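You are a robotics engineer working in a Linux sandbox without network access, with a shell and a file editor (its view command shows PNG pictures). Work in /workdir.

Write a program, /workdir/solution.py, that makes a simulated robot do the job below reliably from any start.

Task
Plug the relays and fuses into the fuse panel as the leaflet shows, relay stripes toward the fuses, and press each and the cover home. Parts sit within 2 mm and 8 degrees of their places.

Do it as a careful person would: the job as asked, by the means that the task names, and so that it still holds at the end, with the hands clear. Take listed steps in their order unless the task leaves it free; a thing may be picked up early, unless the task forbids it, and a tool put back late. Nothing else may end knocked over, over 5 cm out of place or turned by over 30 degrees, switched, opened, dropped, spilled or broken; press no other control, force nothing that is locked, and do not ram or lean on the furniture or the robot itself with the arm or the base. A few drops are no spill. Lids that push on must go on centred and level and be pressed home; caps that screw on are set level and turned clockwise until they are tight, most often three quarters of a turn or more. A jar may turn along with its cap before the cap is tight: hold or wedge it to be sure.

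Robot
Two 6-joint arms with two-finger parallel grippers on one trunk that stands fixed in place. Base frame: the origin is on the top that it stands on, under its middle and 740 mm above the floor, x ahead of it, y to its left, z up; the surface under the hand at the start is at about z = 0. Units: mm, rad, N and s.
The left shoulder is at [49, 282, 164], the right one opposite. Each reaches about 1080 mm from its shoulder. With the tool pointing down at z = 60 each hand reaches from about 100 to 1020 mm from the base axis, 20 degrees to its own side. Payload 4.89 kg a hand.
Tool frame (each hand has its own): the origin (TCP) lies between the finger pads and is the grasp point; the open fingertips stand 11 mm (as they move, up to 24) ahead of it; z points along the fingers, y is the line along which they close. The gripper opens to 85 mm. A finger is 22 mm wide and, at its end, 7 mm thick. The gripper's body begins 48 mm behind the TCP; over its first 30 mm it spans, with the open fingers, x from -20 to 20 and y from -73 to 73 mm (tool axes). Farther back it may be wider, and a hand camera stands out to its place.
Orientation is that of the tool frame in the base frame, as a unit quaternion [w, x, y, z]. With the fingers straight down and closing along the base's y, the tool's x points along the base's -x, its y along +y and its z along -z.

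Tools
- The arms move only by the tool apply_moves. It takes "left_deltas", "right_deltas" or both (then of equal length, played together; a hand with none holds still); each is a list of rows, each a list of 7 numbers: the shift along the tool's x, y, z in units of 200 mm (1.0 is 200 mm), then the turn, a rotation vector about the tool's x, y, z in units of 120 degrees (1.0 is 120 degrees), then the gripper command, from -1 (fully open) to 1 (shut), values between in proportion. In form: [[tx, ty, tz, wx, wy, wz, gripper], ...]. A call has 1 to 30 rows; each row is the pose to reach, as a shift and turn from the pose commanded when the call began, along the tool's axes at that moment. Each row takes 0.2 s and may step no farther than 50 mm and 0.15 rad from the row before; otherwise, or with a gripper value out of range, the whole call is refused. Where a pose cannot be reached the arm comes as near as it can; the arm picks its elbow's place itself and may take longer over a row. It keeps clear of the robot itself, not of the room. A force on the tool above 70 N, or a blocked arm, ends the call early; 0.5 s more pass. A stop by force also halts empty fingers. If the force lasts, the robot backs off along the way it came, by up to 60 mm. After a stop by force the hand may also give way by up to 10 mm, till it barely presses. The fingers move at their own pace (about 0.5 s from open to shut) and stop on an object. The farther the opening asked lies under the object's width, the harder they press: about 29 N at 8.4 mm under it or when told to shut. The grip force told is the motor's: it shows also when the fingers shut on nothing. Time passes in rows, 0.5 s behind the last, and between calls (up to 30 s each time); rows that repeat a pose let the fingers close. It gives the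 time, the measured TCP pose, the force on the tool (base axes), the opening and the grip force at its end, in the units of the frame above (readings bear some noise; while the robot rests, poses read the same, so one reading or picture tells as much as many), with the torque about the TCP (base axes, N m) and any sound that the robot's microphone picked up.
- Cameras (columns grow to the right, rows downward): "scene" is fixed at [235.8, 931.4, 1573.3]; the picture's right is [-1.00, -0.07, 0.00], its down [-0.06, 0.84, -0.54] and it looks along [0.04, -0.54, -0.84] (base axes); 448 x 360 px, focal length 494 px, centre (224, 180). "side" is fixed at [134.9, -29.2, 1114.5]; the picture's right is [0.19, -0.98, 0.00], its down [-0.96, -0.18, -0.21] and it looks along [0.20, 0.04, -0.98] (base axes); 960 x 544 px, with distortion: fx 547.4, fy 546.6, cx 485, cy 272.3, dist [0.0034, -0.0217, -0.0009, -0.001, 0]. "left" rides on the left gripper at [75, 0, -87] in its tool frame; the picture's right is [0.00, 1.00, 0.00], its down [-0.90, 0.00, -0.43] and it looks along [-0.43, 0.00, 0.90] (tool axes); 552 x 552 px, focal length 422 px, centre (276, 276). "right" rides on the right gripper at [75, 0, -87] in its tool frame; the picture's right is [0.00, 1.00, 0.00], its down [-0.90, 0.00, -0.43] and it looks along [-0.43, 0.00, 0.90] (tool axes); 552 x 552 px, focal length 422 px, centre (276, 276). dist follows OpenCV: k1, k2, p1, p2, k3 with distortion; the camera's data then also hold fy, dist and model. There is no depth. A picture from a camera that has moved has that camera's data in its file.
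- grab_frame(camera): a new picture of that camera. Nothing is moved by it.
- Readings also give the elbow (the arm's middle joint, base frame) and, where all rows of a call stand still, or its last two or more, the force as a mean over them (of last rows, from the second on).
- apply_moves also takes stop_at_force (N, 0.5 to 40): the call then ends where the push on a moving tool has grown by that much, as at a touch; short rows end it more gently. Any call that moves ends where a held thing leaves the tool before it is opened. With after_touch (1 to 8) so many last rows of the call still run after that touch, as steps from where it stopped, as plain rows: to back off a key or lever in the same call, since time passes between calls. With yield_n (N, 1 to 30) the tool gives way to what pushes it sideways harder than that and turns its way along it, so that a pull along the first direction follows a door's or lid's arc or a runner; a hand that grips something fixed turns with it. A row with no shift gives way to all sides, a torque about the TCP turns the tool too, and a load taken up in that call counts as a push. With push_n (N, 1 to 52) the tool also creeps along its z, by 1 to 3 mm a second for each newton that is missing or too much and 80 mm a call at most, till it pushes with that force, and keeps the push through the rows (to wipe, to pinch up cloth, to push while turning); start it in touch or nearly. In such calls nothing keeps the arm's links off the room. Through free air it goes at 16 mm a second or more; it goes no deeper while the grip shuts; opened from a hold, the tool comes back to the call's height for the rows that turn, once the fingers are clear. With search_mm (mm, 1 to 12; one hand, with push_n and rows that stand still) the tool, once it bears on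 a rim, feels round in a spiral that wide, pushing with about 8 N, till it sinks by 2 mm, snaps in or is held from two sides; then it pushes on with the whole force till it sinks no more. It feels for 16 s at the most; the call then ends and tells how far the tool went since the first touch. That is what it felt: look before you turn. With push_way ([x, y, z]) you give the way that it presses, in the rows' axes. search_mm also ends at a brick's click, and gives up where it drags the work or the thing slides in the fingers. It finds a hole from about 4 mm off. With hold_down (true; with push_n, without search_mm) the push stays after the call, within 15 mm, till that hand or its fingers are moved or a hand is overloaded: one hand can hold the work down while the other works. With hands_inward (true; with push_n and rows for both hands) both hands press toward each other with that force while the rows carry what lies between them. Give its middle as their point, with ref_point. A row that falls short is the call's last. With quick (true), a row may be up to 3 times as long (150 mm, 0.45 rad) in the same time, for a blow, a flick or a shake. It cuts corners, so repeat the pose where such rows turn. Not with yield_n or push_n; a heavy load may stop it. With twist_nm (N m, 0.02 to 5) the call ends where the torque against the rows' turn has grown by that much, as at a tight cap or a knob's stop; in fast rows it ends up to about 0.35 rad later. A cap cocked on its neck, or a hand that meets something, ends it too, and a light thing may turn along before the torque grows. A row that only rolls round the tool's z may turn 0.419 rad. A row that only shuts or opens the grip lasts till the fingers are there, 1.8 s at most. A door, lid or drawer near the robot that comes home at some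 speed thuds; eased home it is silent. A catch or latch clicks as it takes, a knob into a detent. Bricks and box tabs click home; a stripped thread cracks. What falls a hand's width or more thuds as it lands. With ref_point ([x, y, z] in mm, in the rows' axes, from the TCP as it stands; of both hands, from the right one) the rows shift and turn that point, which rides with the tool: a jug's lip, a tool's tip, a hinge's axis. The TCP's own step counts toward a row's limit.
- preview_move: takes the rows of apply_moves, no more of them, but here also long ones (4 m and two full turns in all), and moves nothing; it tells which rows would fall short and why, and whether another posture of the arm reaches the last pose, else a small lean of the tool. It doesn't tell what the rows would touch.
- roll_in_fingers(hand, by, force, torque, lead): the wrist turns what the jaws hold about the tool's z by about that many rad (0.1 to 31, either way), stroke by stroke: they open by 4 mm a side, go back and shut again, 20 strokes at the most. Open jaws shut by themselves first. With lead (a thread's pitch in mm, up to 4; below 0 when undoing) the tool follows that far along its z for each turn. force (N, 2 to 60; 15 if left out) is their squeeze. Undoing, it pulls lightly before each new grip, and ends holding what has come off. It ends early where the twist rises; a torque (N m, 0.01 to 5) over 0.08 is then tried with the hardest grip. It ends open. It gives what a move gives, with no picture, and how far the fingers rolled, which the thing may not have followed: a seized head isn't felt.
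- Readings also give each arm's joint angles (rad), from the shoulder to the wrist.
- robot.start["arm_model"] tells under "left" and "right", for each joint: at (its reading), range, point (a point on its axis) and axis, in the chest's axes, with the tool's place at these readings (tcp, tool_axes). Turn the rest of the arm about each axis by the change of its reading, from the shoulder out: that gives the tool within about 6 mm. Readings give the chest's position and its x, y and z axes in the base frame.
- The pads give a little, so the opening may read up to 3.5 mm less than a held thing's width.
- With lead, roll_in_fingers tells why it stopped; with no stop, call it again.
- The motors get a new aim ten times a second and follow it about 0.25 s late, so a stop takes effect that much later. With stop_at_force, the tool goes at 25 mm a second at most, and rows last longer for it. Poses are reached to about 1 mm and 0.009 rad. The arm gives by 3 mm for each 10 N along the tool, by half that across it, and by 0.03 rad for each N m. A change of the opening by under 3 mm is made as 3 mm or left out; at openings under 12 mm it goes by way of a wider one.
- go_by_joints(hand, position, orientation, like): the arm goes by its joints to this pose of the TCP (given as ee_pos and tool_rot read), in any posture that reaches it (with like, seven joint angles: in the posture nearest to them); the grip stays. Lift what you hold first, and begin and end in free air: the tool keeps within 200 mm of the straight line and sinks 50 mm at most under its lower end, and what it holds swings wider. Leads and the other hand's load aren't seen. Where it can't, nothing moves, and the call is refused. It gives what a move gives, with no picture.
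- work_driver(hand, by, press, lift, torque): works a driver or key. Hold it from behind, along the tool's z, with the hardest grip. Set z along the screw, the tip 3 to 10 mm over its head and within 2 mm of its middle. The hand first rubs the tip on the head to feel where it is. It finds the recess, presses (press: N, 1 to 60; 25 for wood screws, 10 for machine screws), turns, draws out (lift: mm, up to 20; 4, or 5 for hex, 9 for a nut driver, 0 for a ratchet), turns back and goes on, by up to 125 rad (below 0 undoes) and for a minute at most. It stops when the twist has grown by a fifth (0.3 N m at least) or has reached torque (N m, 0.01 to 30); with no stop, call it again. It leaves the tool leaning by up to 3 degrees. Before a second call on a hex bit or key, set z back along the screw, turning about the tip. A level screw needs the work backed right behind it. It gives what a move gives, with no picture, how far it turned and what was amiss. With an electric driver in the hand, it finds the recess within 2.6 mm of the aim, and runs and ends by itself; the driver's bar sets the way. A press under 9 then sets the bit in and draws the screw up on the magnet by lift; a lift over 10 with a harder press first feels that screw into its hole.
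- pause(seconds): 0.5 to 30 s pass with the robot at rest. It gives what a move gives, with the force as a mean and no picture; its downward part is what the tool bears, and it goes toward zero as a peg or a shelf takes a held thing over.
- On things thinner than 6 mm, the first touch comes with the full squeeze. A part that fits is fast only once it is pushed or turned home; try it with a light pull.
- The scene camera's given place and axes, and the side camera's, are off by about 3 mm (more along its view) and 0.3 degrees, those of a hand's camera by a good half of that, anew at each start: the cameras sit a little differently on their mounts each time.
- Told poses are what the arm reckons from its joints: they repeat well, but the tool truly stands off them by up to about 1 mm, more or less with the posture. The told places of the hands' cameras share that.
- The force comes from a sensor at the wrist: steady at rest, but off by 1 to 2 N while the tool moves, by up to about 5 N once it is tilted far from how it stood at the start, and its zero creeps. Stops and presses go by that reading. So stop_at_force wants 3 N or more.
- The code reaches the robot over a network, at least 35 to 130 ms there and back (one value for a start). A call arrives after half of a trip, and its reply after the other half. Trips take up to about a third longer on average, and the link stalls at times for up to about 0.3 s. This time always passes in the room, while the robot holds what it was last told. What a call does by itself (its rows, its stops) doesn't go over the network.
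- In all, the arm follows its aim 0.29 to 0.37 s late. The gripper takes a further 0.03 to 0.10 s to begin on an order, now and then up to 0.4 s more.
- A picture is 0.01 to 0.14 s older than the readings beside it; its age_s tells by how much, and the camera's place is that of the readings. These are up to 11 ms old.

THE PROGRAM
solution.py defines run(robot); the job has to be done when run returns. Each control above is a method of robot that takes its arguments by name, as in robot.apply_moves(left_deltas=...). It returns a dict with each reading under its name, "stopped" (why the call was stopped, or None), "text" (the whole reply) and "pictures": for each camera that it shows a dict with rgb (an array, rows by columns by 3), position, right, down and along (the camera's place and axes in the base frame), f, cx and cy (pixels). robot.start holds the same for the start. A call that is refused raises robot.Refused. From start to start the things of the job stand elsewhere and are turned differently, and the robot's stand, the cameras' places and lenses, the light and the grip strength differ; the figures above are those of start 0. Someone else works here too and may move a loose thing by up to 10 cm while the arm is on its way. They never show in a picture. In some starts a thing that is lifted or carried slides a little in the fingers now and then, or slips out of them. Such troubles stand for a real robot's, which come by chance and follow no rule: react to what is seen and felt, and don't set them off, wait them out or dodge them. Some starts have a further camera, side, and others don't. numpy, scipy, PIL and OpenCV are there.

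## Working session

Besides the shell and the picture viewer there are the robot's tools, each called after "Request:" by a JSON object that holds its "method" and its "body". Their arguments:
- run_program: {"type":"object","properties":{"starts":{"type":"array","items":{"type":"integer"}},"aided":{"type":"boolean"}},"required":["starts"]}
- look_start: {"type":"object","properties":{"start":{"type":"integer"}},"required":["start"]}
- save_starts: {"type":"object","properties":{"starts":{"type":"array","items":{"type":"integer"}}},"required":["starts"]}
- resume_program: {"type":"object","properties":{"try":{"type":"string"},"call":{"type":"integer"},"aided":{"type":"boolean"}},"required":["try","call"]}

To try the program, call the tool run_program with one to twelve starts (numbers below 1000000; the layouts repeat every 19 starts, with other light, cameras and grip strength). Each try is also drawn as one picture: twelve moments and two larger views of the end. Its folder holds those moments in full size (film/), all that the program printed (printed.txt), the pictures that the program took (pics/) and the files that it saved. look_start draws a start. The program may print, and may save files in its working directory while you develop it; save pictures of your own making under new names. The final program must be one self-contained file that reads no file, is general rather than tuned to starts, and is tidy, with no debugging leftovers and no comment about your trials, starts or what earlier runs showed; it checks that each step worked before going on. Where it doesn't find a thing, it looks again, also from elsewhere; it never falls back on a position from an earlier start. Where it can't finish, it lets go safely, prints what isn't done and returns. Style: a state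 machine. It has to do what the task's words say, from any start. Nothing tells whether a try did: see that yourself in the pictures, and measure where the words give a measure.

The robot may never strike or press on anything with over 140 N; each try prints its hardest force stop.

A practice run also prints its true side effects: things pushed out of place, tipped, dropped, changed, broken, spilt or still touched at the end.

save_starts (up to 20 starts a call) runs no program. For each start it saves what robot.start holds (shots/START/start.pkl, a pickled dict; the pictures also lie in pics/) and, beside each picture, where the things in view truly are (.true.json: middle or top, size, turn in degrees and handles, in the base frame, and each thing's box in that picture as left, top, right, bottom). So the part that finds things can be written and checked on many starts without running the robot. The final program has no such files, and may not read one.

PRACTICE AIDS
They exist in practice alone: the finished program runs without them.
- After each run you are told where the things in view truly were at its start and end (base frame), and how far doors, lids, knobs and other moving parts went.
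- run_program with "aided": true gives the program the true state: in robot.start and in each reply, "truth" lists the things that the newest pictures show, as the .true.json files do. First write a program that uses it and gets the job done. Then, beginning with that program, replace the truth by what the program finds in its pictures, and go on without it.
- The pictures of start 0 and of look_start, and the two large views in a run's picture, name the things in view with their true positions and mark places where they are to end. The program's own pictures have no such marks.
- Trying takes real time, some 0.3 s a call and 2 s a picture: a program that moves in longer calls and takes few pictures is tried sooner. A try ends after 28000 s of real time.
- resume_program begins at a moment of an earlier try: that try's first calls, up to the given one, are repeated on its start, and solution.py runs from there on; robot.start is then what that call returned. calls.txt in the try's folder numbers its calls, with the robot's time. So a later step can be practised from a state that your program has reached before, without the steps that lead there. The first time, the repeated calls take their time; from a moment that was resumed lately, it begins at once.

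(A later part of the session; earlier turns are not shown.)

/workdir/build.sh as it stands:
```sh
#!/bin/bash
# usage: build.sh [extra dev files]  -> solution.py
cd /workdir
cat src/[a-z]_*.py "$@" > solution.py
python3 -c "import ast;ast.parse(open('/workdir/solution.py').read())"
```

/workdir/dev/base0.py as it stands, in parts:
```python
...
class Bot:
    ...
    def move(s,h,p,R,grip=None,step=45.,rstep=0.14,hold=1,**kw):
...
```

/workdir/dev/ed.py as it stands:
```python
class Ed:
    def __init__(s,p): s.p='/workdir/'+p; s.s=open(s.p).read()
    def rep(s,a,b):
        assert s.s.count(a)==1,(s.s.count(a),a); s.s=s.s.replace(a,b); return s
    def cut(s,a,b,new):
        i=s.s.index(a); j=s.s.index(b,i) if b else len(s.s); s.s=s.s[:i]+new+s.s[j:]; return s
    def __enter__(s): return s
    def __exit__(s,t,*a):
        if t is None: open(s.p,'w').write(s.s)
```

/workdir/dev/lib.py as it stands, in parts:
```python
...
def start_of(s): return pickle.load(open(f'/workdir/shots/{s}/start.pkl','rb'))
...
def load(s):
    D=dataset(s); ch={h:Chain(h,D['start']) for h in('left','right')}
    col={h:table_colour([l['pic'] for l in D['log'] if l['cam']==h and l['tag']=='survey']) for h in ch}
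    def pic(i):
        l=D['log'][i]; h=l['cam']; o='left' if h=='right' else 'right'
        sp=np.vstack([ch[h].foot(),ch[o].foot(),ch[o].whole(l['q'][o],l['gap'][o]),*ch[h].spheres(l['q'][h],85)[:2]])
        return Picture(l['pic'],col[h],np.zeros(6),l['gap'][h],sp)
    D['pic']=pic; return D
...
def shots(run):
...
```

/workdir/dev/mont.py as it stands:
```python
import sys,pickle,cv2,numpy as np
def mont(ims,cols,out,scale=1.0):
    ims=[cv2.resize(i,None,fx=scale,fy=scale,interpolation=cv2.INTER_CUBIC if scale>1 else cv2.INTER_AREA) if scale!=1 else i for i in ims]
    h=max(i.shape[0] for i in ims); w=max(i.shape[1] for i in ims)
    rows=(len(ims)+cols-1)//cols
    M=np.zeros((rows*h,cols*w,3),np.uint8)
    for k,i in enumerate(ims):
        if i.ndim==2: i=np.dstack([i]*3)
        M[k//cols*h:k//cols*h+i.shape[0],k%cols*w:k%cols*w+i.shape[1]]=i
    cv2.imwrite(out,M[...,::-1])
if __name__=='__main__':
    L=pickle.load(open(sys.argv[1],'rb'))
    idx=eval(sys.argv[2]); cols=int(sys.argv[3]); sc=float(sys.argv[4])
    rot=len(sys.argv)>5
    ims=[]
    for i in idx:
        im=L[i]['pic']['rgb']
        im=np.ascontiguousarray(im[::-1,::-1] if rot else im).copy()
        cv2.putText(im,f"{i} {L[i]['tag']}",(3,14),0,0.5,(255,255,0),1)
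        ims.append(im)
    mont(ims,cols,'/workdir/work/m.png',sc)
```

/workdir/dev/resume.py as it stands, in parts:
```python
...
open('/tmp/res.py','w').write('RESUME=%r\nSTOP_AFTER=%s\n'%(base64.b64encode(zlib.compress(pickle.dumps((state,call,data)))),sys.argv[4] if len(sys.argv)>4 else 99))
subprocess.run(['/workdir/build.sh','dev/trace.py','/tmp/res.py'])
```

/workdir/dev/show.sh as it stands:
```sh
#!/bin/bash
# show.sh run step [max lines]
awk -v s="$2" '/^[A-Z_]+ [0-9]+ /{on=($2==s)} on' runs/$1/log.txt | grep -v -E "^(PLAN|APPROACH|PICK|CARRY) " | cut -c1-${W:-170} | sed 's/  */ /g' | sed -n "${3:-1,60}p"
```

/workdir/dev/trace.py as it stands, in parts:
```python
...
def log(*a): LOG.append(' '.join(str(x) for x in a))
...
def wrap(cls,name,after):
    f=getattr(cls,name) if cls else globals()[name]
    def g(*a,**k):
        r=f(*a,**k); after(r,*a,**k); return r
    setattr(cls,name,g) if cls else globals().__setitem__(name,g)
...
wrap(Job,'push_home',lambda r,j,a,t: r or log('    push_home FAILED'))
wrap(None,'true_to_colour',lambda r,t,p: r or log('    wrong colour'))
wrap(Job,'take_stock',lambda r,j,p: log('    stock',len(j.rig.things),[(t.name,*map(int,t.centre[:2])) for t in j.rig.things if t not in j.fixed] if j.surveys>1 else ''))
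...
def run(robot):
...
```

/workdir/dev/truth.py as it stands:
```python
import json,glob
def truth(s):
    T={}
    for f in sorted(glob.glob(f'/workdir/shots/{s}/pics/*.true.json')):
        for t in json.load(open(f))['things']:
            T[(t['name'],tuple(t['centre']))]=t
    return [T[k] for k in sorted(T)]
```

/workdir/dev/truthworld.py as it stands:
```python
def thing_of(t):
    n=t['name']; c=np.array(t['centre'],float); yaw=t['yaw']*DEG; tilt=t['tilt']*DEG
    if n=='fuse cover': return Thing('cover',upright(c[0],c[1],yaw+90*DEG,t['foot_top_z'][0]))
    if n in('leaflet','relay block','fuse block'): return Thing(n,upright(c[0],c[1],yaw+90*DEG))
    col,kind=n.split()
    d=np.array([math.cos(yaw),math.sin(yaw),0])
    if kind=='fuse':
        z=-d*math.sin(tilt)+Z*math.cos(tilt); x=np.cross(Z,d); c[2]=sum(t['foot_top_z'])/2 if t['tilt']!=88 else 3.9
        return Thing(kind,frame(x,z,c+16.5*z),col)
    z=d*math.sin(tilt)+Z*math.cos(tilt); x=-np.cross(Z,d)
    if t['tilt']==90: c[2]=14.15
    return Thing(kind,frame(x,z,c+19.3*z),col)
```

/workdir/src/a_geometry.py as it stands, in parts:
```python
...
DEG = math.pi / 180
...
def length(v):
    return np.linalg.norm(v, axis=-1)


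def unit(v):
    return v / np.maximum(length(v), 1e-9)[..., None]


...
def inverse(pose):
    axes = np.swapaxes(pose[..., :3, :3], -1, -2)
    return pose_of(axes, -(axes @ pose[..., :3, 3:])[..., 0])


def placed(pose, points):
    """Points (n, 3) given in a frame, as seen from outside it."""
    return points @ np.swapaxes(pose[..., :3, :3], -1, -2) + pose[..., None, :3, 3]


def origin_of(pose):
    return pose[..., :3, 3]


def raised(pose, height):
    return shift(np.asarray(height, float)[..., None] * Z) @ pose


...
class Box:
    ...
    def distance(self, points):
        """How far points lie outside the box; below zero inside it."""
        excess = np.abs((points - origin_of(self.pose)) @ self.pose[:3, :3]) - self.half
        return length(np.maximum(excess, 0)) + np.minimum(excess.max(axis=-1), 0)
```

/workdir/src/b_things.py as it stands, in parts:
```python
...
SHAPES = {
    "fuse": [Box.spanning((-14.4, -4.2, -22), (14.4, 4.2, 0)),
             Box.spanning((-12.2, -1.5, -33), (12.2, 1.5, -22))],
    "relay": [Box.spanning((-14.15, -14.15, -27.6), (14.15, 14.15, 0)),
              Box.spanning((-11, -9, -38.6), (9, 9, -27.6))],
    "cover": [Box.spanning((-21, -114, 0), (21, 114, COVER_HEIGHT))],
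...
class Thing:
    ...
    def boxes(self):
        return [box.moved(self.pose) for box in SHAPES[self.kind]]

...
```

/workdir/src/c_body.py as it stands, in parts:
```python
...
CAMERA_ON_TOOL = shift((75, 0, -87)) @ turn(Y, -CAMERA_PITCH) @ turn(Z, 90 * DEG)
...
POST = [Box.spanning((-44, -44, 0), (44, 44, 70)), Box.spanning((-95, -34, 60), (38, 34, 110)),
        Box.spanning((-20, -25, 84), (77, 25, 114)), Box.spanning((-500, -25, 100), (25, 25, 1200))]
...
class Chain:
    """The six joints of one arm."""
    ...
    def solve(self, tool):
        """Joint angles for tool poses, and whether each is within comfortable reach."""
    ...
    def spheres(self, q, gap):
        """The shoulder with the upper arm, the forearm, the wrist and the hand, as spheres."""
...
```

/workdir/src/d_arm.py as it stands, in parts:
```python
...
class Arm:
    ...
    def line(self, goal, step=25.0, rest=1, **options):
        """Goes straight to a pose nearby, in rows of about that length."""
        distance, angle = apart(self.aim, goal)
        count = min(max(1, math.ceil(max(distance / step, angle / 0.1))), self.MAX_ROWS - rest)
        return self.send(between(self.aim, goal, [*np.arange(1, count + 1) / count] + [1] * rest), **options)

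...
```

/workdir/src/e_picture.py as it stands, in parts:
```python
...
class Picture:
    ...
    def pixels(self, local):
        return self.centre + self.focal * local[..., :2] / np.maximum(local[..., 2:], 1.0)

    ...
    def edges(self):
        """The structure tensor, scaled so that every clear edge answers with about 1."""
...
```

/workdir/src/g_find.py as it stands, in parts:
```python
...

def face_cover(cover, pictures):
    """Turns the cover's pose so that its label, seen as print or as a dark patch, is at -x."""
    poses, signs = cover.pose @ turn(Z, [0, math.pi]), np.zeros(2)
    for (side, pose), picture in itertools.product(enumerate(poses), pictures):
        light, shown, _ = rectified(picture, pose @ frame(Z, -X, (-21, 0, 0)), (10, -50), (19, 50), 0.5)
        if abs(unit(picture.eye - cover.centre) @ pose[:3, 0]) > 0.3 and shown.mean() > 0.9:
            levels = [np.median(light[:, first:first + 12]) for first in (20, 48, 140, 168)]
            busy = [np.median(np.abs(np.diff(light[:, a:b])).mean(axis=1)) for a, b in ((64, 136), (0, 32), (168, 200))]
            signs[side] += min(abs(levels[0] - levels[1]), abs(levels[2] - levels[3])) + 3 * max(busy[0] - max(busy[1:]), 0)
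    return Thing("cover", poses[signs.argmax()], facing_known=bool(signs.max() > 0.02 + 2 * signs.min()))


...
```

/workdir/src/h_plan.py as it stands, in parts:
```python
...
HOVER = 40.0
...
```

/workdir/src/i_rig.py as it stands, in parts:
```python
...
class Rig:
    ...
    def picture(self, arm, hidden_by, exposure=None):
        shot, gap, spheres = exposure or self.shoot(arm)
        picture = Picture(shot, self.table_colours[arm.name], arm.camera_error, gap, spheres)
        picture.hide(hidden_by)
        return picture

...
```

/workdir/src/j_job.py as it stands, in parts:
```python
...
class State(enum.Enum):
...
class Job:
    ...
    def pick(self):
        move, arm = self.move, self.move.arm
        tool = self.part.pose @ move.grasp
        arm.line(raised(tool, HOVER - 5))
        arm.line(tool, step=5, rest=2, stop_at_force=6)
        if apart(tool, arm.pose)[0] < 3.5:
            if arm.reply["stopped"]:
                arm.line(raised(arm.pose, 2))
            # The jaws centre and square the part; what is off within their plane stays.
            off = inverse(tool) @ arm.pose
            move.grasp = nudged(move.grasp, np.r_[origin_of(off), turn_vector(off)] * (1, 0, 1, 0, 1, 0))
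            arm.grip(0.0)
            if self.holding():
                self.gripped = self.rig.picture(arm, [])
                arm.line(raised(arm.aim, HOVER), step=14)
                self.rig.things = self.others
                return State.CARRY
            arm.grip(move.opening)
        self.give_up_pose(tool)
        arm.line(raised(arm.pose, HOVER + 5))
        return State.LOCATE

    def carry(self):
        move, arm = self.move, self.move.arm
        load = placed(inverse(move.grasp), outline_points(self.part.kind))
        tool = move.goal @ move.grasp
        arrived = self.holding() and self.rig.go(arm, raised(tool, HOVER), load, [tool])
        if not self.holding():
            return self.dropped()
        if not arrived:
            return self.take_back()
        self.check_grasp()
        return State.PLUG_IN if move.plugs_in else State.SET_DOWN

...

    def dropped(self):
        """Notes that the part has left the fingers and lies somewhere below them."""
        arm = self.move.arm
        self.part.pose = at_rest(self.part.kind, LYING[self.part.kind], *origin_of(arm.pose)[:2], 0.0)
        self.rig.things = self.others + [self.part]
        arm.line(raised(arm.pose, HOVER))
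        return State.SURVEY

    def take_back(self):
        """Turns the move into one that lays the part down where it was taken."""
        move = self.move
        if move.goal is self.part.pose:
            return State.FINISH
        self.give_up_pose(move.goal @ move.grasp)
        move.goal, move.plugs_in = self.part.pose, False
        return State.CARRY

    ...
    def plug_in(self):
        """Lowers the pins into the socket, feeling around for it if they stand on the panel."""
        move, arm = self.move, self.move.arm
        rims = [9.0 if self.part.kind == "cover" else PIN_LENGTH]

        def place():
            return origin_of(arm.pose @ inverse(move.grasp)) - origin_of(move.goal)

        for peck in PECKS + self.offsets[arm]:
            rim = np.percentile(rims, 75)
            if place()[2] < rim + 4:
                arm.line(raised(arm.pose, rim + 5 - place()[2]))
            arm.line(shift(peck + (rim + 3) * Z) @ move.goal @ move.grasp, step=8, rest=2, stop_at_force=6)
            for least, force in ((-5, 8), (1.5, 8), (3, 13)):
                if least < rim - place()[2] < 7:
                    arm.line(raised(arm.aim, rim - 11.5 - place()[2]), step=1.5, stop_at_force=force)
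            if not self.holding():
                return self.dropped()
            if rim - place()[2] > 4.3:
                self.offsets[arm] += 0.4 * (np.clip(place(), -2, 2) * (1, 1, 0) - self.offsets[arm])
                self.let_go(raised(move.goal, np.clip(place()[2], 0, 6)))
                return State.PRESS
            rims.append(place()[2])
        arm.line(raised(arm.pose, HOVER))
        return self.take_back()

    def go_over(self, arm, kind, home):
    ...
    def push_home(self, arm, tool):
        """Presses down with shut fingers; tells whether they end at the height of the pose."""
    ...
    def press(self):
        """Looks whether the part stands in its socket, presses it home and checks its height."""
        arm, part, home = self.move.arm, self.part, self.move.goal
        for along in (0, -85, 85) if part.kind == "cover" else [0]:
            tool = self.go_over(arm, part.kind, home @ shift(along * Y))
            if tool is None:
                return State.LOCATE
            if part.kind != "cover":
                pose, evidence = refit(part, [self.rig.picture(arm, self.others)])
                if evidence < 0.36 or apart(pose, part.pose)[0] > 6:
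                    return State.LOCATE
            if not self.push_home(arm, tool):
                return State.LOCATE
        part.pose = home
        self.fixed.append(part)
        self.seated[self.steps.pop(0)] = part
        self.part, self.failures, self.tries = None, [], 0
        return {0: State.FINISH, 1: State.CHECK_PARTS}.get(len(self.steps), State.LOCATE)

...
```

View /workdir/work/m.png

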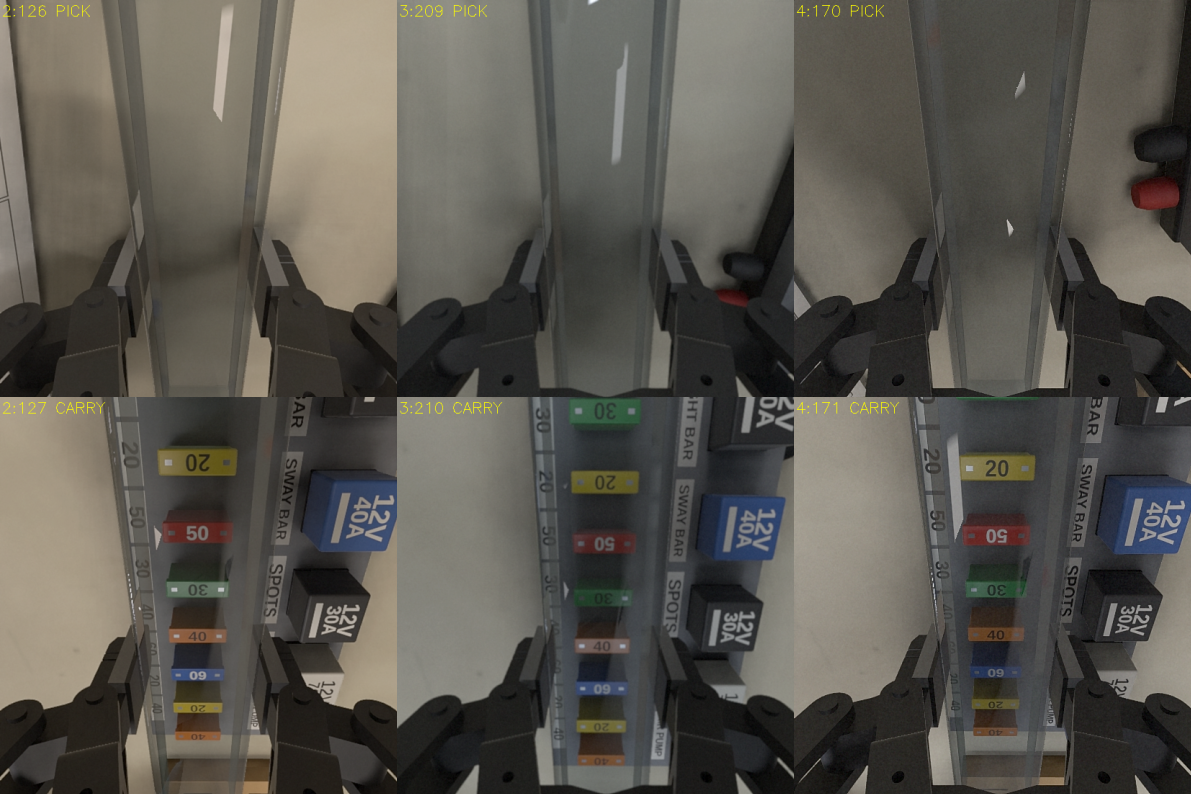

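```bash
cd /workdir; cat > /tmp/e.py <<'EOF'
exec(open('/workdir/dev/ed.py').read())
with Ed('src/g_find.py') as e:
    e.rep('''def face_cover(cover, pictures):''','''def has_slid(kind, grasp, before, after):
    """Whether the edges of a held part lie elsewhere in the hand's picture than they did."""
    corners = before.pixels(placed(inverse(grasp @ CAMERA_ON_TOOL), SHAPES[kind][0].corners()))
    (left, top), (right, bottom) = np.clip([corners.min(axis=0), corners.max(axis=0)], 7, 540).astype(int)
    inset = (right - left) // 5
    first, second = (np.sqrt(picture.edges()[:, left + inset:right - inset, 2]) for picture in (before, after))
    return cv2.matchTemplate(second[top - 7:bottom + 7], first[top - 6:bottom + 6], cv2.TM_CCOEFF_NORMED).max() < 0.24


def face_cover(cover, pictures):''')
with Ed('src/j_job.py') as e:
    e.rep("""                self.gripped = self.rig.picture(arm, [])
""","""                # The cover is too clear to be watched in the hand.
                self.gripped = self.rig.picture(arm, []) if move.plugs_in and part.kind != "cover" else None
""")
    e.rep("""        move, arm = self.move, self.move.arm
        tool = self.part.pose @ move.grasp
        arm.line(raised(tool, HOVER - 5))""","""        part, move, arm = self.part, self.move, self.move.arm
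        tool = part.pose @ move.grasp
        arm.line(raised(tool, HOVER - 5))""")
    e.cut("""        if not arrived:
            return self.take_back()""","    def dropped","""        if not arrived or self.gripped and has_slid(self.part.kind, move.grasp, self.gripped, self.rig.picture(arm, [])):
            return self.take_back()
        return State.PLUG_IN if move.plugs_in else State.SET_DOWN

""")
    e.rep("move.goal, move.plugs_in = self.part.pose, False","move.goal, move.plugs_in, self.gripped = self.part.pose, False, None")
    e.rep("rim = np.percentile(rims, 75)","rim = min(np.percentile(rims, 75), rims[0] + 2)")
    e.rep("""            rims.append(place()[2])
""","""            rims.append(place()[2])
            if len(rims) > 3 and min(rims[1:]) > rims[0] + 5:
                break
""")
    e.rep("""            if not self.push_home(arm, tool):
                return State.LOCATE
""","""            if not self.push_home(arm, tool):
                self.tries += 1
                return State.PLAN if part.kind == "cover" else State.LOCATE
""")
with Ed('dev/trace.py') as e:
    e.rep("wrap(None,'true_to_colour'","wrap(None,'has_slid',lambda r,*a: r and log('    SLID pic',len(SHOTS)-1))\nwrap(None,'true_to_colour'")
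EOF
python3 /tmp/e.py; ./build.sh dev/trace.py
```

```text
(no output)
```

Request:
{"method": "run_program", "body": {"starts": [6,7,9,10,13,18], "aided": true}}

```text
start 6: the program ran to its end; ended at 1730 s after 908 calls; force stops 0; side effects: none; picture: runs/019_start6/film.png
truly, at the start (base frame, mm): black relay middle [401.0, -82.0, 14.0], turned -108.0 degrees; blue relay middle [302.0, 164.0, 14.0], turned 78.0 degrees; black relay middle [145.0, 53.0, 14.0], turned -9.0 degrees; white relay middle [330.0, 287.0, 14.0], turned -8.0 degrees; blue relay middle [137.0, 149.0, 14.0], turned -5.0 degrees; green fuse middle [378.0, -337.0, 4.0], turned -71.0 degrees; yellow fuse middle [345.0, -487.0, 4.0], turned -102.0 degrees; red fuse middle [313.0, -390.0, 4.0], turned 177.0 degrees; green fuse middle [321.0, -290.0, 4.0], turned 146.0 degrees; orange fuse middle [76.0, -265.0, 4.0], turned -6.0 degrees; blue fuse middle [390.0, -198.0, 4.0], turned -97.0 degrees; yellow fuse middle [132.0, -216.0, 4.0], turned 57.0 degrees; orange fuse middle [387.0, -269.0, 4.0], turned 61.0 degrees; fuse cover middle [332.0, -9.0, 14.0], turned 94.0 degrees; leaflet middle [539.0, -110.0, 133.0], turned -90.0 degrees; relay block middle [220.0, 175.0, 11.0], turned -90.0 degrees
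truly, at the end (base frame, mm): black relay middle [254.0, -14.0, 34.0], turned -90.0 degrees; blue relay middle [254.0, -206.0, 34.0], turned -90.0 degrees; black relay middle [254.0, -110.0, 34.0], turned -90.0 degrees; white relay middle [254.0, -158.0, 34.0], turned -89.0 degrees; blue relay middle [254.0, -62.0, 34.0], turned -90.0 degrees; green fuse middle [190.0, -15.0, 31.0], turned 90.0 degrees; yellow fuse middle [190.0, -42.0, 31.0], turned 90.0 degrees; red fuse middle [190.0, -69.0, 31.0], turned 90.0 degrees; green fuse middle [190.0, -96.0, 31.0], turned 90.0 degrees; orange fuse middle [190.0, -204.0, 31.0], turned 90.0 degrees; blue fuse middle [190.0, -150.0, 31.0], turned 90.0 degrees; yellow fuse middle [190.0, -177.0, 31.0], turned 90.0 degrees; orange fuse middle [190.0, -123.0, 31.0], turned 90.0 degrees; fuse cover middle [190.0, -110.0, 40.0], turned -90.0 degrees
All parts and the cover are pressed home.
S lip lFlip lFlFlip lDlFlip lip lip lFlip lip lip lip lDlFlip lip lip C lFlip  t1730 r823

start 7: the program ran to its end; ended at 1600 s after 864 calls; force stops 0; side effects: none; picture: runs/019_start7/film.png
truly, at the start (base frame, mm): black relay middle [265.0, -67.0, 14.0], turned -142.0 degrees; blue relay middle [419.0, 98.0, 14.0], turned -103.0 degrees; black relay middle [506.0, 184.0, 14.0], turned -166.0 degrees; white relay middle [322.0, 115.0, 14.0], turned -174.0 degrees; blue relay middle [259.0, 263.0, 14.0], turned 17.0 degrees; green fuse middle [278.0, -392.0, 4.0], turned 127.0 degrees; yellow fuse middle [184.0, -102.0, 4.0], turned 104.0 degrees; red fuse middle [181.0, -255.0, 4.0], turned 32.0 degrees; green fuse middle [204.0, -33.0, 4.0], turned -53.0 degrees; orange fuse middle [234.0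, -175.0, 4.0], turned -74.0 degrees; blue fuse middle [473.0, -384.0, 4.0], turned 33.0 degrees; yellow fuse middle [470.0, -245.0, 4.0], turned 41.0 degrees; orange fuse middle [462.0, -96.0, 4.0], turned 92.0 degrees; fuse cover middle [539.0, -313.0, 14.0], turned 88.0 degrees; leaflet middle [689.0, -33.0, 133.0], turned -92.0 degrees; fuse block middle [370.0, -335.0, 11.0], turned -90.0 degrees
truly, at the end (base frame, mm): black relay middle [404.0, -60.0, 34.0], turned -90.0 degrees; blue relay middle [404.0, -156.0, 34.0], turned -89.0 degrees; black relay middle [405.0, 36.0, 35.0], turned -90.0 degrees; white relay middle [404.0, -108.0, 34.0], turned -90.0 degrees; blue relay middle [404.0, -12.0, 34.0], turned -91.0 degrees; green fuse middle [340.0, 35.0, 31.0], turned 90.0 degrees; yellow fuse middle [340.0, -127.0, 31.0], turned 90.0 degrees; red fuse middle [340.0, -19.0, 31.0], turned 90.0 degrees; green fuse middle [340.0, -46.0, 31.0], turned 90.0 degrees; orange fuse middle [340.0, -73.0, 31.0], turned -90.0 degrees; blue fuse middle [340.0, -100.0, 31.0], turned -90.0 degrees; yellow fuse middle [340.0, 8.0, 31.0], turned 90.0 degrees; orange fuse middle [340.0, -154.0, 31.0], turned -90.0 degrees; fuse cover middle [340.0, -60.0, 40.0], turned -90.0 degrees
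All parts and the cover are pressed home.
S lFlip lip lip lFlip lip lip lip lDlSlDllDlFlip lip lip lDlip lFlip lFlip C lip  t1600 r731

start 9: the program ran to its end; ended at 1351 s after 748 calls; force stops 0; side effects: none; picture: runs/019_start9/film.png
truly, at the start (base frame, mm): black relay middle [254.0, 46.0, 14.0], turned -164.0 degrees; blue relay middle [475.0, 262.0, 14.0], turned -60.0 degrees; black relay middle [512.0, 354.0, 14.0], turned 120.0 degrees; white relay middle [390.0, 359.0, 14.0], turned -27.0 degrees; blue relay middle [270.0, 163.0, 14.0], turned 65.0 degrees; green fuse middle [497.0, -21.0, 4.0], turned 83.0 degrees; yellow fuse middle [514.0, -94.0, 4.0], turned -140.0 degrees; red fuse middle [464.0, -357.0, 4.0], turned 10.0 degrees; green fuse middle [600.0, -95.0, 4.0], turned 42.0 degrees; orange fuse middle [378.0, -378.0, 4.0], turned 151.0 degrees; blue fuse middle [523.0, -233.0, 4.0], turned 154.0 degrees; yellow fuse middle [188.0, -211.0, 4.0], turned -34.0 degrees; orange fuse middle [538.0, -169.0, 4.0], turned -150.0 degrees; fuse cover middle [139.0, -40.0, 14.0], turned 106.0 degrees; leaflet middle [663.0, 161.0, 133.0], turned -91.0 degrees; fuse block middle [370.0, -235.0, 11.0], turned -90.0 degrees
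truly, at the end (base frame, mm): black relay middle [404.0, 136.0, 34.0], turned -90.0 degrees; blue relay middle [404.0, 88.0, 34.0], turned -90.0 degrees; black relay middle [404.0, 40.0, 34.0], turned -90.0 degrees; white relay middle [404.0, -8.0, 34.0], turned -90.0 degrees; blue relay middle [404.0, -56.0, 34.0], turned -90.0 degrees; green fuse middle [340.0, 54.0, 31.0], turned 90.0 degrees; yellow fuse middle [340.0, 108.0, 31.0], turned 90.0 degrees; red fuse middle [340.0, 81.0, 31.0], turned -90.0 degrees; green fuse middle [340.0, 135.0, 31.0], turned 90.0 degrees; orange fuse middle [340.0, 27.0, 31.0], turned -90.0 degrees; blue fuse middle [340.0, 0.0, 31.0], turned -90.0 degrees; yellow fuse middle [340.0, -27.0, 31.0], turned -90.0 degrees; orange fuse middle [340.0, -54.0, 31.0], turned -90.0 degrees; fuse cover middle [340.0, 40.0, 40.0], turned -90.0 degrees
All parts and the cover are pressed home.
S lFlip lip lip lip lip lFlip lip lip lip lip lip lFlip lip C lip  t1351 r634

start 10: the program ran to its end; ended at 2317 s after 1298 calls; force stops 0; side effects: none; picture: runs/019_start10/film.png
truly, at the start (base frame, mm): black relay middle [486.0, 313.0, 14.0], turned -37.0 degrees; blue relay middle [271.0, 291.0, 14.0], turned 151.0 degrees; black relay middle [406.0, 224.0, 14.0], turned 131.0 degrees; white relay middle [262.0, 376.0, 14.0], turned -168.0 degrees; blue relay middle [283.0, 439.0, 14.0], turned -133.0 degrees; green fuse middle [260.0, -215.0, 4.0], turned 163.0 degrees; yellow fuse middle [486.0, -178.0, 4.0], turned 137.0 degrees; red fuse middle [199.0, -23.0, 4.0], turned -7.0 degrees; green fuse middle [518.0, -318.0, 4.0], turned -13.0 degrees; orange fuse middle [349.0, -108.0, 8.0], turned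 -117.0 degrees; blue fuse middle [555.0, -167.0, 4.0], turned -147.0 degrees; yellow fuse middle [447.0, -118.0, 4.0], turned 141.0 degrees; orange fuse middle [544.0, -376.0, 4.0], turned 162.0 degrees; fuse cover middle [522.0, 74.0, 14.0], turned 76.0 degrees; fuse block middle [370.0, -235.0, 11.0], turned -90.0 degrees; relay block middle [377.0, 335.0, 11.0], turned -90.0 degrees
truly, at the end (base frame, mm): black relay middle [404.0, 40.0, 34.0], turned -90.0 degrees; blue relay middle [404.0, 88.0, 34.0], turned -90.0 degrees; black relay middle [404.0, 136.0, 34.0], turned -89.0 degrees; white relay middle [404.0, -8.0, 34.0], turned -90.0 degrees; blue relay middle [404.0, -56.0, 34.0], turned -90.0 degrees; green fuse middle [340.0, 54.0, 31.0], turned 90.0 degrees; yellow fuse middle [340.0, 107.0, 31.0], turned -90.0 degrees; red fuse middle [340.0, 80.0, 31.0], turned -90.0 degrees; green fuse middle [340.0, 135.0, 31.0], turned 90.0 degrees; orange fuse middle [340.0, -55.0, 31.0], turned -90.0 degrees; blue fuse middle [340.0, -1.0, 31.0], turned -90.0 degrees; yellow fuse middle [340.0, -28.0, 31.0], turned -90.0 degrees; orange fuse middle [340.0, 26.0, 31.0], turned -90.0 degrees; fuse cover middle [340.0, 40.0, 40.0], turned -90.0 degrees
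All parts and the cover are pressed home.
S lSlFlllFlip lip lFlSlFlip lSlip lFlip lip lip lip lip lip liFlFlip lFliFlFlip lFlip C lip  t2317 r1058

start 13: the program ran to its end; ended at 2229 s after 1193 calls; force stops 0; side effects: none; picture: runs/019_start13/film.png
truly, at the start (base frame, mm): black relay middle [241.0, 229.0, 14.0], turned -177.0 degrees; blue relay middle [428.0, 575.0, 14.0], turned 121.0 degrees; black relay middle [271.0, 366.0, 14.0], turned 36.0 degrees; white relay middle [471.0, 358.0, 29.0], turned 141.0 degrees; blue relay middle [259.0, 146.0, 14.0], turned -94.0 degrees; green fuse middle [215.0, -15.0, 4.0], turned 98.0 degrees; yellow fuse middle [483.0, -196.0, 4.0], turned 2.0 degrees; red fuse middle [212.0, 90.0, 4.0], turned 72.0 degrees; green fuse middle [314.0, -20.0, 4.0], turned -175.0 degrees; orange fuse middle [515.0, -21.0, 4.0], turned 138.0 degrees; blue fuse middle [477.0, -144.0, 4.0], turned -55.0 degrees; yellow fuse middle [456.0, 83.0, 4.0], turned 160.0 degrees; orange fuse middle [449.0, -264.0, 4.0], turned 51.0 degrees; fuse cover middle [528.0, 174.0, 14.0], turned -79.0 degrees; relay block middle [473.0, 421.0, 11.0], turned -118.0 degrees; leaflet middle [695.0, 80.0, 133.0], turned -91.0 degrees
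truly, at the end (base frame, mm): black relay middle [404.0, 140.0, 34.0], turned -90.0 degrees; blue relay middle [404.0, 44.0, 34.0], turned -90.0 degrees; black relay middle [404.0, 236.0, 34.0], turned -89.0 degrees; white relay middle [404.0, 92.0, 34.0], turned -90.0 degrees; blue relay middle [404.0, 188.0, 34.0], turned -90.0 degrees; green fuse middle [340.0, 234.0, 31.0], turned 90.0 degrees; yellow fuse middle [340.0, 72.0, 31.0], turned -90.0 degrees; red fuse middle [340.0, 180.0, 31.0], turned 90.0 degrees; green fuse middle [340.0, 153.0, 31.0], turned -90.0 degrees; orange fuse middle [340.0, 45.0, 31.0], turned -90.0 degrees; blue fuse middle [340.0, 99.0, 31.0], turned -90.0 degrees; yellow fuse middle [340.0, 207.0, 31.0], turned -90.0 degrees; orange fuse middle [340.0, 126.0, 31.0], turned -90.0 degrees; fuse cover middle [340.0, 140.0, 40.0], turned -90.0 degrees
All parts and the cover are pressed home.
S lip lip lip lSlFlip lip lSlDlFlFlip lSlFlip lSlDlip lFlip lip lip lip lFliFlip C lip  t2229 r1013

start 18: the program ran to its end; ended at 1932 s after 1018 calls; force stops 0; side effects: none; picture: runs/019_start18/film.png
truly, at the start (base frame, mm): black relay middle [465.0, 361.0, 14.0], turned -99.0 degrees; blue relay middle [253.0, 129.0, 14.0], turned 113.0 degrees; black relay middle [381.0, 192.0, 20.0], turned 62.0 degrees; white relay middle [280.0, 278.0, 14.0], turned -75.0 degrees; blue relay middle [272.0, 184.0, 14.0], turned 12.0 degrees; green fuse middle [220.0, 26.0, 4.0], turned -164.0 degrees; yellow fuse middle [222.0, -348.0, 4.0], turned 46.0 degrees; red fuse middle [312.0, -345.0, 4.0], turned 41.0 degrees; green fuse middle [217.0, -232.0, 4.0], turned 5.0 degrees; orange fuse middle [454.0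, -362.0, 4.0], turned 119.0 degrees; blue fuse middle [523.0, -327.0, 4.0], turned 160.0 degrees; yellow fuse middle [507.0, -266.0, 4.0], turned 4.0 degrees; orange fuse middle [226.0, -49.0, 4.0], turned 15.0 degrees; fuse cover middle [498.0, 107.0, 14.0], turned -106.0 degrees; fuse block middle [370.0, -235.0, 11.0], turned -90.0 degrees; leaflet middle [669.0, -17.0, 133.0], turned -90.0 degrees
truly, at the end (base frame, mm): black relay middle [404.0, 136.0, 34.0], turned -90.0 degrees; blue relay middle [404.0, 88.0, 34.0], turned -89.0 degrees; black relay middle [404.0, 40.0, 34.0], turned -90.0 degrees; white relay middle [404.0, -8.0, 34.0], turned -90.0 degrees; blue relay middle [404.0, -56.0, 34.0], turned -90.0 degrees; green fuse middle [340.0, 53.0, 31.0], turned 90.0 degrees; yellow fuse middle [340.0, 108.0, 31.0], turned -90.0 degrees; red fuse middle [340.0, 81.0, 31.0], turned 90.0 degrees; green fuse middle [340.0, 135.0, 31.0], turned 90.0 degrees; orange fuse middle [340.0, 27.0, 31.0], turned -90.0 degrees; blue fuse middle [340.0, 0.0, 31.0], turned -90.0 degrees; yellow fuse middle [340.0, -27.0, 31.0], turned -90.0 degrees; orange fuse middle [340.0, -54.0, 31.0], turned -90.0 degrees; fuse cover middle [340.0, 40.0, 40.0], turned -90.0 degrees
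All parts and the cover are pressed home.
S liFlip lFlFlip lip lip lDlFlip lFlllFlFlFlip lip lFlip lip lip lip lFlip lip C lip  t1932 r899
```

```bash
cd /workdir; grep -c "heard: snap" runs/019_start*/log.txt; grep -E "REFUSED|wrong|SLID|left the tool|push_home|thud" runs/019_start*/log.txt | cut -c10-200 | sed 's/  */ /g'; dev/show.sh 019_start7 0 | tail -6; grep -A16 "^CHECK_PARTS" runs/019_start7/log.txt | cut -c1-100 | head -8
```

```text
runs/019_start10/log.txt:14
runs/019_start13/log.txt:14
runs/019_start18/log.txt:14
runs/019_start6/log.txt:14
runs/019_start7/log.txt:14
runs/019_start9/log.txt:14
start10/log.txt: #102 r [404.5 121.4 108. ] F [ 0.4 -1. -3. ] gap 0.0 stopped in row 17 (right hand): the held thing left the tool; the commanded pose is now the measured one 
start10/log.txt: #333 r [237. 139.8 90.6] F [ 0.3 0.5 -0.2] gap 0.0 stopped in row 7 (right hand): the held thing left the tool; the commanded pose is now the measured one 
start10/log.txt: #467 l [205.8 162.4 92.1] F [-2.4 1.2 0. ] gap 0.0 stopped in row 7 (left hand): the held thing left the tool; the commanded pose is now the measured one 
start10/log.txt: SLID pic 183
start13/log.txt: #199 l [404.9 45.4 139. ] F [-0.8 -1. 0.7] gap 0.0 stopped in row 24 (left hand): the held thing left the tool; the commanded pose is now the measured one 
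start13/log.txt: SLID pic 78
start13/log.txt: #365 l [474.7 90.7 112.3] F [-0.5 0.7 -0.4] gap 0.0 stopped in row 21 (left hand): the held thing left the tool; the commanded pose is now the measured one 
start13/log.txt: SLID pic 103
start13/log.txt: #528 r [ 448. -175.4 88.7] F [ 1.4 -0.6 0.4] gap 0.0 stopped in row 5 (right hand): the held thing left the tool; the commanded pose is now the measured one 
start13/log.txt: SLID pic 132
start13/log.txt: #661 l [307.7 186.4 97.2] F [ 0.8 0.7 -0.7] gap 0.0 stopped in row 24 (left hand): the held thing left the tool; the commanded pose is now the measured one 
start18/log.txt: SLID pic 38
start18/log.txt: SLID pic 68
start18/log.txt: SLID pic 89
start7/log.txt: SLID pic 48
 #124 l [404.2 24.2 59.7] F [0.6 0.3 1.2] gap 28.1 8 stop off [1. 0.5 5.8]
 #125 l [404.2 24.3 59.7] F [0.5 0. 2.3] gap 28.1 8 stop off [1. 0.6 5.8]
 #126 l [404.2 24.1 58.6] F [0.7 0.4 1.5] gap 28.1 13 stop off [1.1 0.4 4.7]
PRESS 0 #128 t247 r141
 refit pic 30 [-1.4 -1.1 0. ] 1.9deg ev 0.56
 #133 l [404. 35.3 76.9] F [-0.6 0.6 2. ] gap 0.0 28 stop heard: snap
CHECK_PARTS 13  #759 t1412 r666
      #763 r [404.1  36.4  77.4] F [-0.1  0.1  1. ] gap 0.0 28 stop 
      #768 r [403.9 -60.2  76.6] F [ 1.1 -0.6  1.3] gap 0.0 28 stop 
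      #773 r [404.6 -12.2  76.7] F [0.8 0.5 0.8] gap 0.0 28 stop 
      #778 r [ 404.4 -156.3   76.8] F [0.2 0.5 1.8] gap 0.0 28 stop 
      #783 r [ 403.8 -108.2   76.7] F [1.3 1.3 0.6] gap 0.0 28 stop 
      #788 r [340.4   7.4  71.3] F [0.6 0.  2.3] gap 0.0 28 stop 
      #793 r [ 339.8 -127.5   71.2] F [0.6 0.1 1.9] gap 0.0 28 stop 
```

```bash
cd /workdir; dev/show.sh 019_start10 0; dev/show.sh 019_start10 2 1,16;  dev/show.sh 019_start10 3 1,8; dev/show.sh 019_start7 7 1,22
```

```text
START 0 #0 t0 r0
FIND_PANEL 0 #6 t9 r3
 stock 18 
MEASURE_PANEL 0 #50 t66 r72
LOCATE 0 ('relay', 'black') #80 t148 r101
 examine pic 22 [487.9 309.9 14. ] z [ 8. -6. 0.] ev 0.71 False
 examine pic 23 [488.4 309.6 14. ] z [ 8. -6. 0.] ev 0.73 True
 move right plug lean 25 open 44.0 merit 1.60 to [404.5 134.8 53.6]
 refit pic 24 [ 2.7 -0.6 0. ] 0.2deg ev 0.70
 #102 r [404.5 121.4 108. ] F [ 0.4 -1. -3. ] gap 0.0 stopped in row 17 (right hand): the held thing left the tool; the commanded pose is now the measured one 
 go FAILED right [404.5 121.7 88.3] at [404.5 121.4 108. ]
SURVEY 0 #103 t191 r124
 stock 18 [('relay block', 376, 334), ('fuse block', 370, -236), ('blue fuse', 560, -165), ('green fuse', 512, -318), ('orange fuse', 549, -379), ('green fuse', 266, -
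LOCATE 0 ('relay', 'black') #148 t255 r165
 examine pic 40 [400.4 228.1 15. ] z [-7. 7. 2.] ev 0.82 False
 examine pic 41 [401.3 226.7 14. ] z [-7. 8. 0.] ev 0.72 True
 move left fetch lean 15 open 44.0 merit 0.48 to [240. 103.8 14. ]
 refit pic 42 [-0.2 0.3 0. ] 0.6deg ev 0.71
SET_DOWN 0 #165 t301 r185
 #167 l [240.2 85. 42.2] F [ 0.2 0.6 -0.1] gap 28.5 4 stop 
LOCATE 0 ('relay', 'black') #169 t308 r188
 examine pic 43 [239.3 89.4 14. ] z [-0. 10. 0.] ev 0.79 False
 examine pic 44 [239.2 89.3 14. ] z [-0. 10. 0.] ev 0.75 True
 move right plug lean 25 open 44.0 merit 1.60 to [404.5 134.8 53.6]
 refit pic 45 [2.5 1.9 0. ] 0.7deg ev 0.11
LOCATE 0 ('relay', 'black') #181 t327 r198
 examine pic 46 [232.8 97.1 24.8] z [ 0. 0. 10.] ev 0.14 False
LOCATE 0 ('relay', 'black') #184 t331 r201
 examine pic 47 [208.9 168.7 14. ] z [-1. 10. 0.] ev 0.76 False
 examine pic 48 [209. 168.5 14. ] z [-0. 10. 0.] ev 0.70 True
 move right fetch lean 0 open 44.0 merit 1.38 to [210. 133.8 14. ]
 refit pic 49 [-0.2 -0.4 0. ] 0.3deg ev 0.74
SET_DOWN 0 #200 t358 r219
 #202 r [210.1 123.1 25.3] F [-0.8 0.4 0.6] gap 27.9 4 stop 
LOCATE 0 ('relay', 'black') #204 t366 r222
 examine pic 50 [210.3 119.5 13.8] z [ 0. 10. -1.] ev 0.87 False
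 examine pic 51 [210. 120.4 14. ] z [-0. 10. 0.] ev 0.73 True
 move right plug lean 25 open 44.0 merit 1.65 to [404.5 134.8 53.6]
 refit pic 52 [ 0.1 -0.4 0. ] 0.3deg ev 0.69
PLUG_IN 0 #222 t389 r237
 #224 r [404.2 122.8 69.5] F [ 0.5 -0.8 -3.8] gap 27.9 8 stopped in row 11 (right hand): the arm was blocked (forearm on something outside); the commanded pose is n
 #226 r [404.5 119.6 59.1] F [ 0.3 -0.3 -2.3] gap 27.9 8 stop off [-0.1 -1.9 10.5]
 #227 r [404.9 119.8 58.9] F [ 0.1 -0.4 -2.1] gap 27.9 8 stop off [ 0.3 -1.8 10.4]
 #230 r [405.1 122.7 56.3] F [-0.7 -0.9 -3. ] gap 27.9 8 stop off [0.6 1.2 7.8]
 #231 r [404.8 122.7 56.7] F [-0.6 -0.3 -3. ] gap 27.9 8 stop off [0.2 1.2 8.2]
 #232 r [404.7 122.9 56.3] F [-2.6 -5.6 1.7] gap 27.9 13 off [0. 1.4 7.8]
PRESS 0 #234 t412 r250
 refit pic 55 [-0.3 -0.5 0. ] 0.6deg ev 0.53
 #239 r [405.1 135.3 77.5] F [-1. 0. 1.9] gap 0.0 28 stop heard: snap
LOCATE 2 ('relay', 'blue') #292 t506 r302
 examine pic 62 [278.3 434.3 14. ] z [-7. -7. 0.] ev 0.78 False
 examine pic 63 [278.3 434.5 14. ] z [-7. -7. 0.] ev 0.75 True
 move left fetch lean 35 open 44.0 merit 0.96 to [198. 156.9 14. ]
 refit pic 64 [-0.2 -0.2 0. ] 0.2deg ev 0.84
SET_DOWN 2 #309 t539 r320
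 #311 l [211.2 149. 28.5] F [-2. 1.2 0.1] gap 27.9 4 stop 
LOCATE 2 ('relay', 'blue') #313 t546 r323
 examine pic 65 [210.2 148.2 14. ] z [-9. 5. 0.] ev 0.79 False
 examine pic 66 [210.2 148.2 14. ] z [-9. 5. 0.] ev 0.76 True
 move right plug lean 30 open 44.0 merit 1.34 to [404.5 86.8 53.6]
 refit pic 67 [2.2 0.2 0. ] 0.2deg ev 0.73
 #333 r [237. 139.8 90.6] F [ 0.3 0.5 -0.2] gap 0.0 stopped in row 7 (right hand): the held thing left the tool; the commanded pose is now the measured one 
 go FAILED right [404.6 73. 89.8] at [237. 139.8 90.6]
SURVEY 2 #334 t579 r339
 stock 18 [('fuse block', 370, -235), ('relay block', 376, 334), ('blue fuse', 560, -165), ('orange fuse', 549, -379), ('yellow fuse', 451, -123), ('blue relay', 264, 
LOCATE 3 ('relay', 'blue') #446 t810 r442
 examine pic 94 [141. 223.7 14. ] z [10. -2. 0.] ev 0.78 False
 examine pic 95 [140.5 224.2 14. ] z [10. -2. 0.] ev 0.71 True
 move left plug lean 50 open 44.0 merit 1.60 to [403. -57. 53.6]
 refit pic 96 [ 0. -0.6 0. ] 1.9deg ev 0.75
 #467 l [205.8 162.4 92.1] F [-2.4 1.2 0. ] gap 0.0 stopped in row 7 (left hand): the held thing left the tool; the commanded pose is now the measured one 
 go FAILED left [392.3 -57. 95.1] at [205.8 162.4 92.1]
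SURVEY 3 #468 t853 r458
LOCATE 7 ('fuse', 'green') #367 t684 r368
 examine pic 74 [ 281.5 -396.8 4.2] z [ 6. -8. 0.] ev 0.92 True
 examine pic 75 [ 281.4 -396.8 4.2] z [ 6. -8. 0.] ev 0.83 True
 move right drag lean 18 open 0.0 merit 0.00 to [ 288. -245.6 4.6]
 refit pic 76 [0.3 0.3 0. ] 0.4deg ev 0.86
DRAG 7 #380 t711 r380
 #382 r [ 279.8 -399.7 34. ] F [0. 1.2 1.1] gap 0.0 3.5 stop 
 #383 r [ 279.6 -239.5 25.9] F [-0.4 -2.2 5.4] gap 0.0 5 
LOCATE 7 ('fuse', 'green') #384 t723 r383
 examine pic 77 [ 286.8 -254.1 23.4] z [-2. -1. 10.] ev 0.20 True
SURVEY 7 #387 t726 r386
 stock 18 [('relay block', 431, 255), ('fuse block', 370, -335), ('blue fuse', 468, -387), ('orange fuse', 232, -169), ('green fuse', 280, -384), ('orange fuse', 462, 
LOCATE 7 ('fuse', 'green') #431 t786 r415
 examine pic 92 [ 280.9 -385.2 4.2] z [ 6. -8. 0.] ev 0.92 True
 examine pic 93 [ 280.6 -385.2 4.2] z [ 6. -8. 0.] ev 0.81 True
 move right drag lean 18 open 0.0 merit 0.00 to [ 287.2 -234. 4.6]
 refit pic 94 [0.2 0.7 0. ] 0.8deg ev 0.85
DRAG 7 #446 t826 r429
 #448 r [ 278.9 -387. 33.8] F [-0.5 0.7 1.1] gap 0.0 3.5 stop 
 #449 r [ 279.2 -227.8 25.8] F [-0.3 -1.9 4.3] gap 0.0 5 
LOCATE 7 ('fuse', 'green') #450 t837 r433
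 examine pic 95 [ 281.4 -239.4 23.9] z [-2. 0. 10.] ev 0.19 True
```

```bash
cd /workdir; grep -h -c "blocked" runs/01[789]_start*/log.txt | tr '\n' ' '; cat > /tmp/t.py <<'EOF'
exec(open('/workdir/dev/lib.py').read())
import re
S,pic=shots('019_start10'); s=S[54]; print(s['state'],s['cam'])
st=start_of(10); ch=Chain('right',st); tool=s['pose'].copy(); tool[:3,3]=(404.2,122.8,69.5)
q,_=ch.solve(tool); print(q); groups=ch.spheres(q,28)
for name,g in zip(('upper','fore','wrist','hand'),groups):
    print(name,[(t[0],round(min((b.distance(g[:,:3])-g[:,3]).min() for b in Thing(*t).boxes()))) for t in s['things'] if t[0] in('leaflet','panel')],'post',[round((b.distance(g[:,:3])-g[:,3]).min()) for b in POST])
print(groups[1].round())
# drags
for f in sorted(glob.glob('/workdir/runs/01[6789]_start*/log.txt')):
    L=open(f).read().splitlines(); run=f.split('/')[-2]
    idx=[i for i,l in enumerate(L) if l.startswith('DRAG')]
    if not idx: continue
    S=pickle.load(open(f'/workdir/runs/{run}/shots.pkl','rb'))
    for i in idx:
        m=re.search(r'pic (\d+)',L[i-1]); 
        if not m: continue
        k=int(m.group(1)); s=S[k]; R=s['pose'][:3,:3]
        nxt=[x for x in S[k+1:k+3] if x['truth']]
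        t=Thing(*s['part']); slide=origin_of(s['goal'])-origin_of(t.pose)
        def true(x):
            c=[np.array(y['middle']) for y in x['truth'] if y['name']==t.name and 'middle' in y]
            return min(c,key=lambda c:length(c-t.centre-0.5*slide)) if c else None
        try: a,b=true(s),true(nxt[0]); fol=(b-a)@unit(slide)/length(slide)
        except Exception as e: continue
        print(run[2:],t.kind,'lean %.0f yz %.2f'%(np.arccos(min(1,-R[2,2]))/DEG,abs(R[2,1])),'along y %.1f'%abs(unit(slide)@R[:,1]),'toward %.1f'%(unit(slide)@R[:,2]),'len %.0f follow %.2f'%(length(slide),fol))
EOF
OMP_NUM_THREADS=1 python3 /tmp/t.py 2>&1 | awk '!/^6_start/ || NR%4==0'
```

```text
0 0 0 0 0 0 0 0 1 0 6 0 0 1 CARRY right
[0.47 0.72 2.16 3.65 0.63 2.44]
upper [('panel', 316), ('leaflet', 489)] post [192, 190, 198, 173]
fore [('panel', 127), ('leaflet', 180)] post [365, 369, 342, 187]
wrist [('panel', 45), ('leaflet', 180)] post [265, 272, 238, 287]
hand [('panel', 27), ('leaflet', 144)] post [286, 292, 254, 306]
[[ 304. -279.  483.   64.]
 [ 272. -217.  483.   64.]
 [ 240. -155.  483.   64.]
 [ 311. -293.  483.   46.]
 [ 323. -286.  429.   46.]
 [ 336. -280.  375.   46.]
 [ 349. -273.  320.   46.]
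 [ 362. -267.  266.   46.]
 [ 374. -260.  212.   46.]
 [ 387. -254.  158.   46.]
 [ 400. -247.  104.   46.]]
```

```bash
cd /workdir; grep -H -B1 -A1 "blocked" runs/019_start{13,18,6,7,9}/log.txt | sed 's/  */ /g; s/the commanded.*measured one//' | cut -c10-220; ls runs/019_start10/film runs/019_start18/film | tr '\n' ' '
```

```text
start18/log.txt- #105 r [403.5 122.5 56.5] F [-1.9 -0.5 2.5] gap 28.0 8 stop off [-0. -0.2 8.3]
start18/log.txt: #108 r [403.9 121.3 69.5] F [-1. -1. 2.9] gap 28.0 8 stopped in row 7 (right hand): the arm was blocked (forearm on something outside);  off [ 0.6 -1.4 21.3]
start18/log.txt- #110 r [403.2 124.1 58.6] F [-0.8 -1. 2.8] gap 28.0 8 stop off [-0.1 1.4 10.4]

start18/log.txt- #119 r [404.1 122.4 56.2] F [-1.5 -0.8 3.7] gap 28.0 8 stop off [ 0.8 -0.3 8. ]
start18/log.txt: #120 r [403.8 122.4 56.1] F [-1.4 -1.9 2.7] gap 28.0 13 stopped in row 7 (right hand): the arm was blocked (forearm on something outside);  off [ 0.4 -0.3 7.9]
start18/log.txt: #123 r [402.8 121.6 69.8] F [-0.4 -1. 2.7] gap 28.0 8 stopped in row 9 (right hand): the arm was blocked (forearm on something outside);  off [-0.6 -1.1 21.6]
start18/log.txt- #125 r [401.4 123.7 58.6] F [-0.6 -0.9 2.7] gap 28.0 8 stop off [-2. 1. 10.4]
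start18/log.txt- #126 r [401.3 123.9 58.7] F [-0.3 0. 4.2] gap 28.0 8 stop off [-2. 1.2 10.5]
start18/log.txt: #129 r [405. 121.4 69.7] F [-0.8 -0.6 2. ] gap 28.0 8 stopped in row 11 (right hand): the arm was blocked (forearm on something outside);  off [ 1.6 -1.3 21.6]
start18/log.txt- #131 r [404.4 124. 58.6] F [-0.1 -1.5 3.8] gap 28.0 8 stop off [ 1. 1.3 10.5]

start18/log.txt- #153 r [402.1 124.9 58.8] F [-0.7 -0.5 2.7] gap 28.0 8 stop off [-1.2 2.2 10.7]
start18/log.txt: #156 r [404.3 121.5 69.4] F [-0.6 -1. 2.8] gap 28.0 8 stopped in row 9 (right hand): the arm was blocked (forearm on something outside);  off [ 0.9 -1.2 21.2]
start18/log.txt: #158 r [404.8 126.4 71.2] F [-1.4 -1. 2.8] gap 28.0 8 stopped in row 8 (right hand): the arm was blocked (forearm on something outside);  off [ 1.4 3.7 23.1]
start18/log.txt- #160 r [400.8 120.6 58.6] F [ 0. -0.3 3.1] gap 28.0 8 stop off [-2.6 -2.1 10.4]

start9/log.txt-PLUG_IN 0 #121 t223 r142
start9/log.txt: #123 r [403.2 122.9 69.6] F [-1.5 1.4 0.2] gap 28.0 8 stopped in row 9 (right hand): the arm was blocked (forearm on something outside);  off [-0.3 -0.1 21.5]
start9/log.txt- #125 r [403.9 121. 59.2] F [-0.8 1.6 1.7] gap 28.0 8 stop off [ 0.4 -2. 11.1]
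runs/019_start10/film: 00_0s.png 01_54s.png 02_122s.png 03_212s.png 04_339s.png 05_521s.png 06_841s.png 07_1042s.png 08_1283s.png 09_1579s.png 10_1942s.png 11_2317s.png  runs/019_start18/film: 00_0s.png 01_57s.png 02_107s.png 03_194s.png 04_301s.png 05_468s.png 06_641s.png 07_884s.png 08_1092s.png 09_1346s.png 10_1572s.png 11_1932s.png 
```

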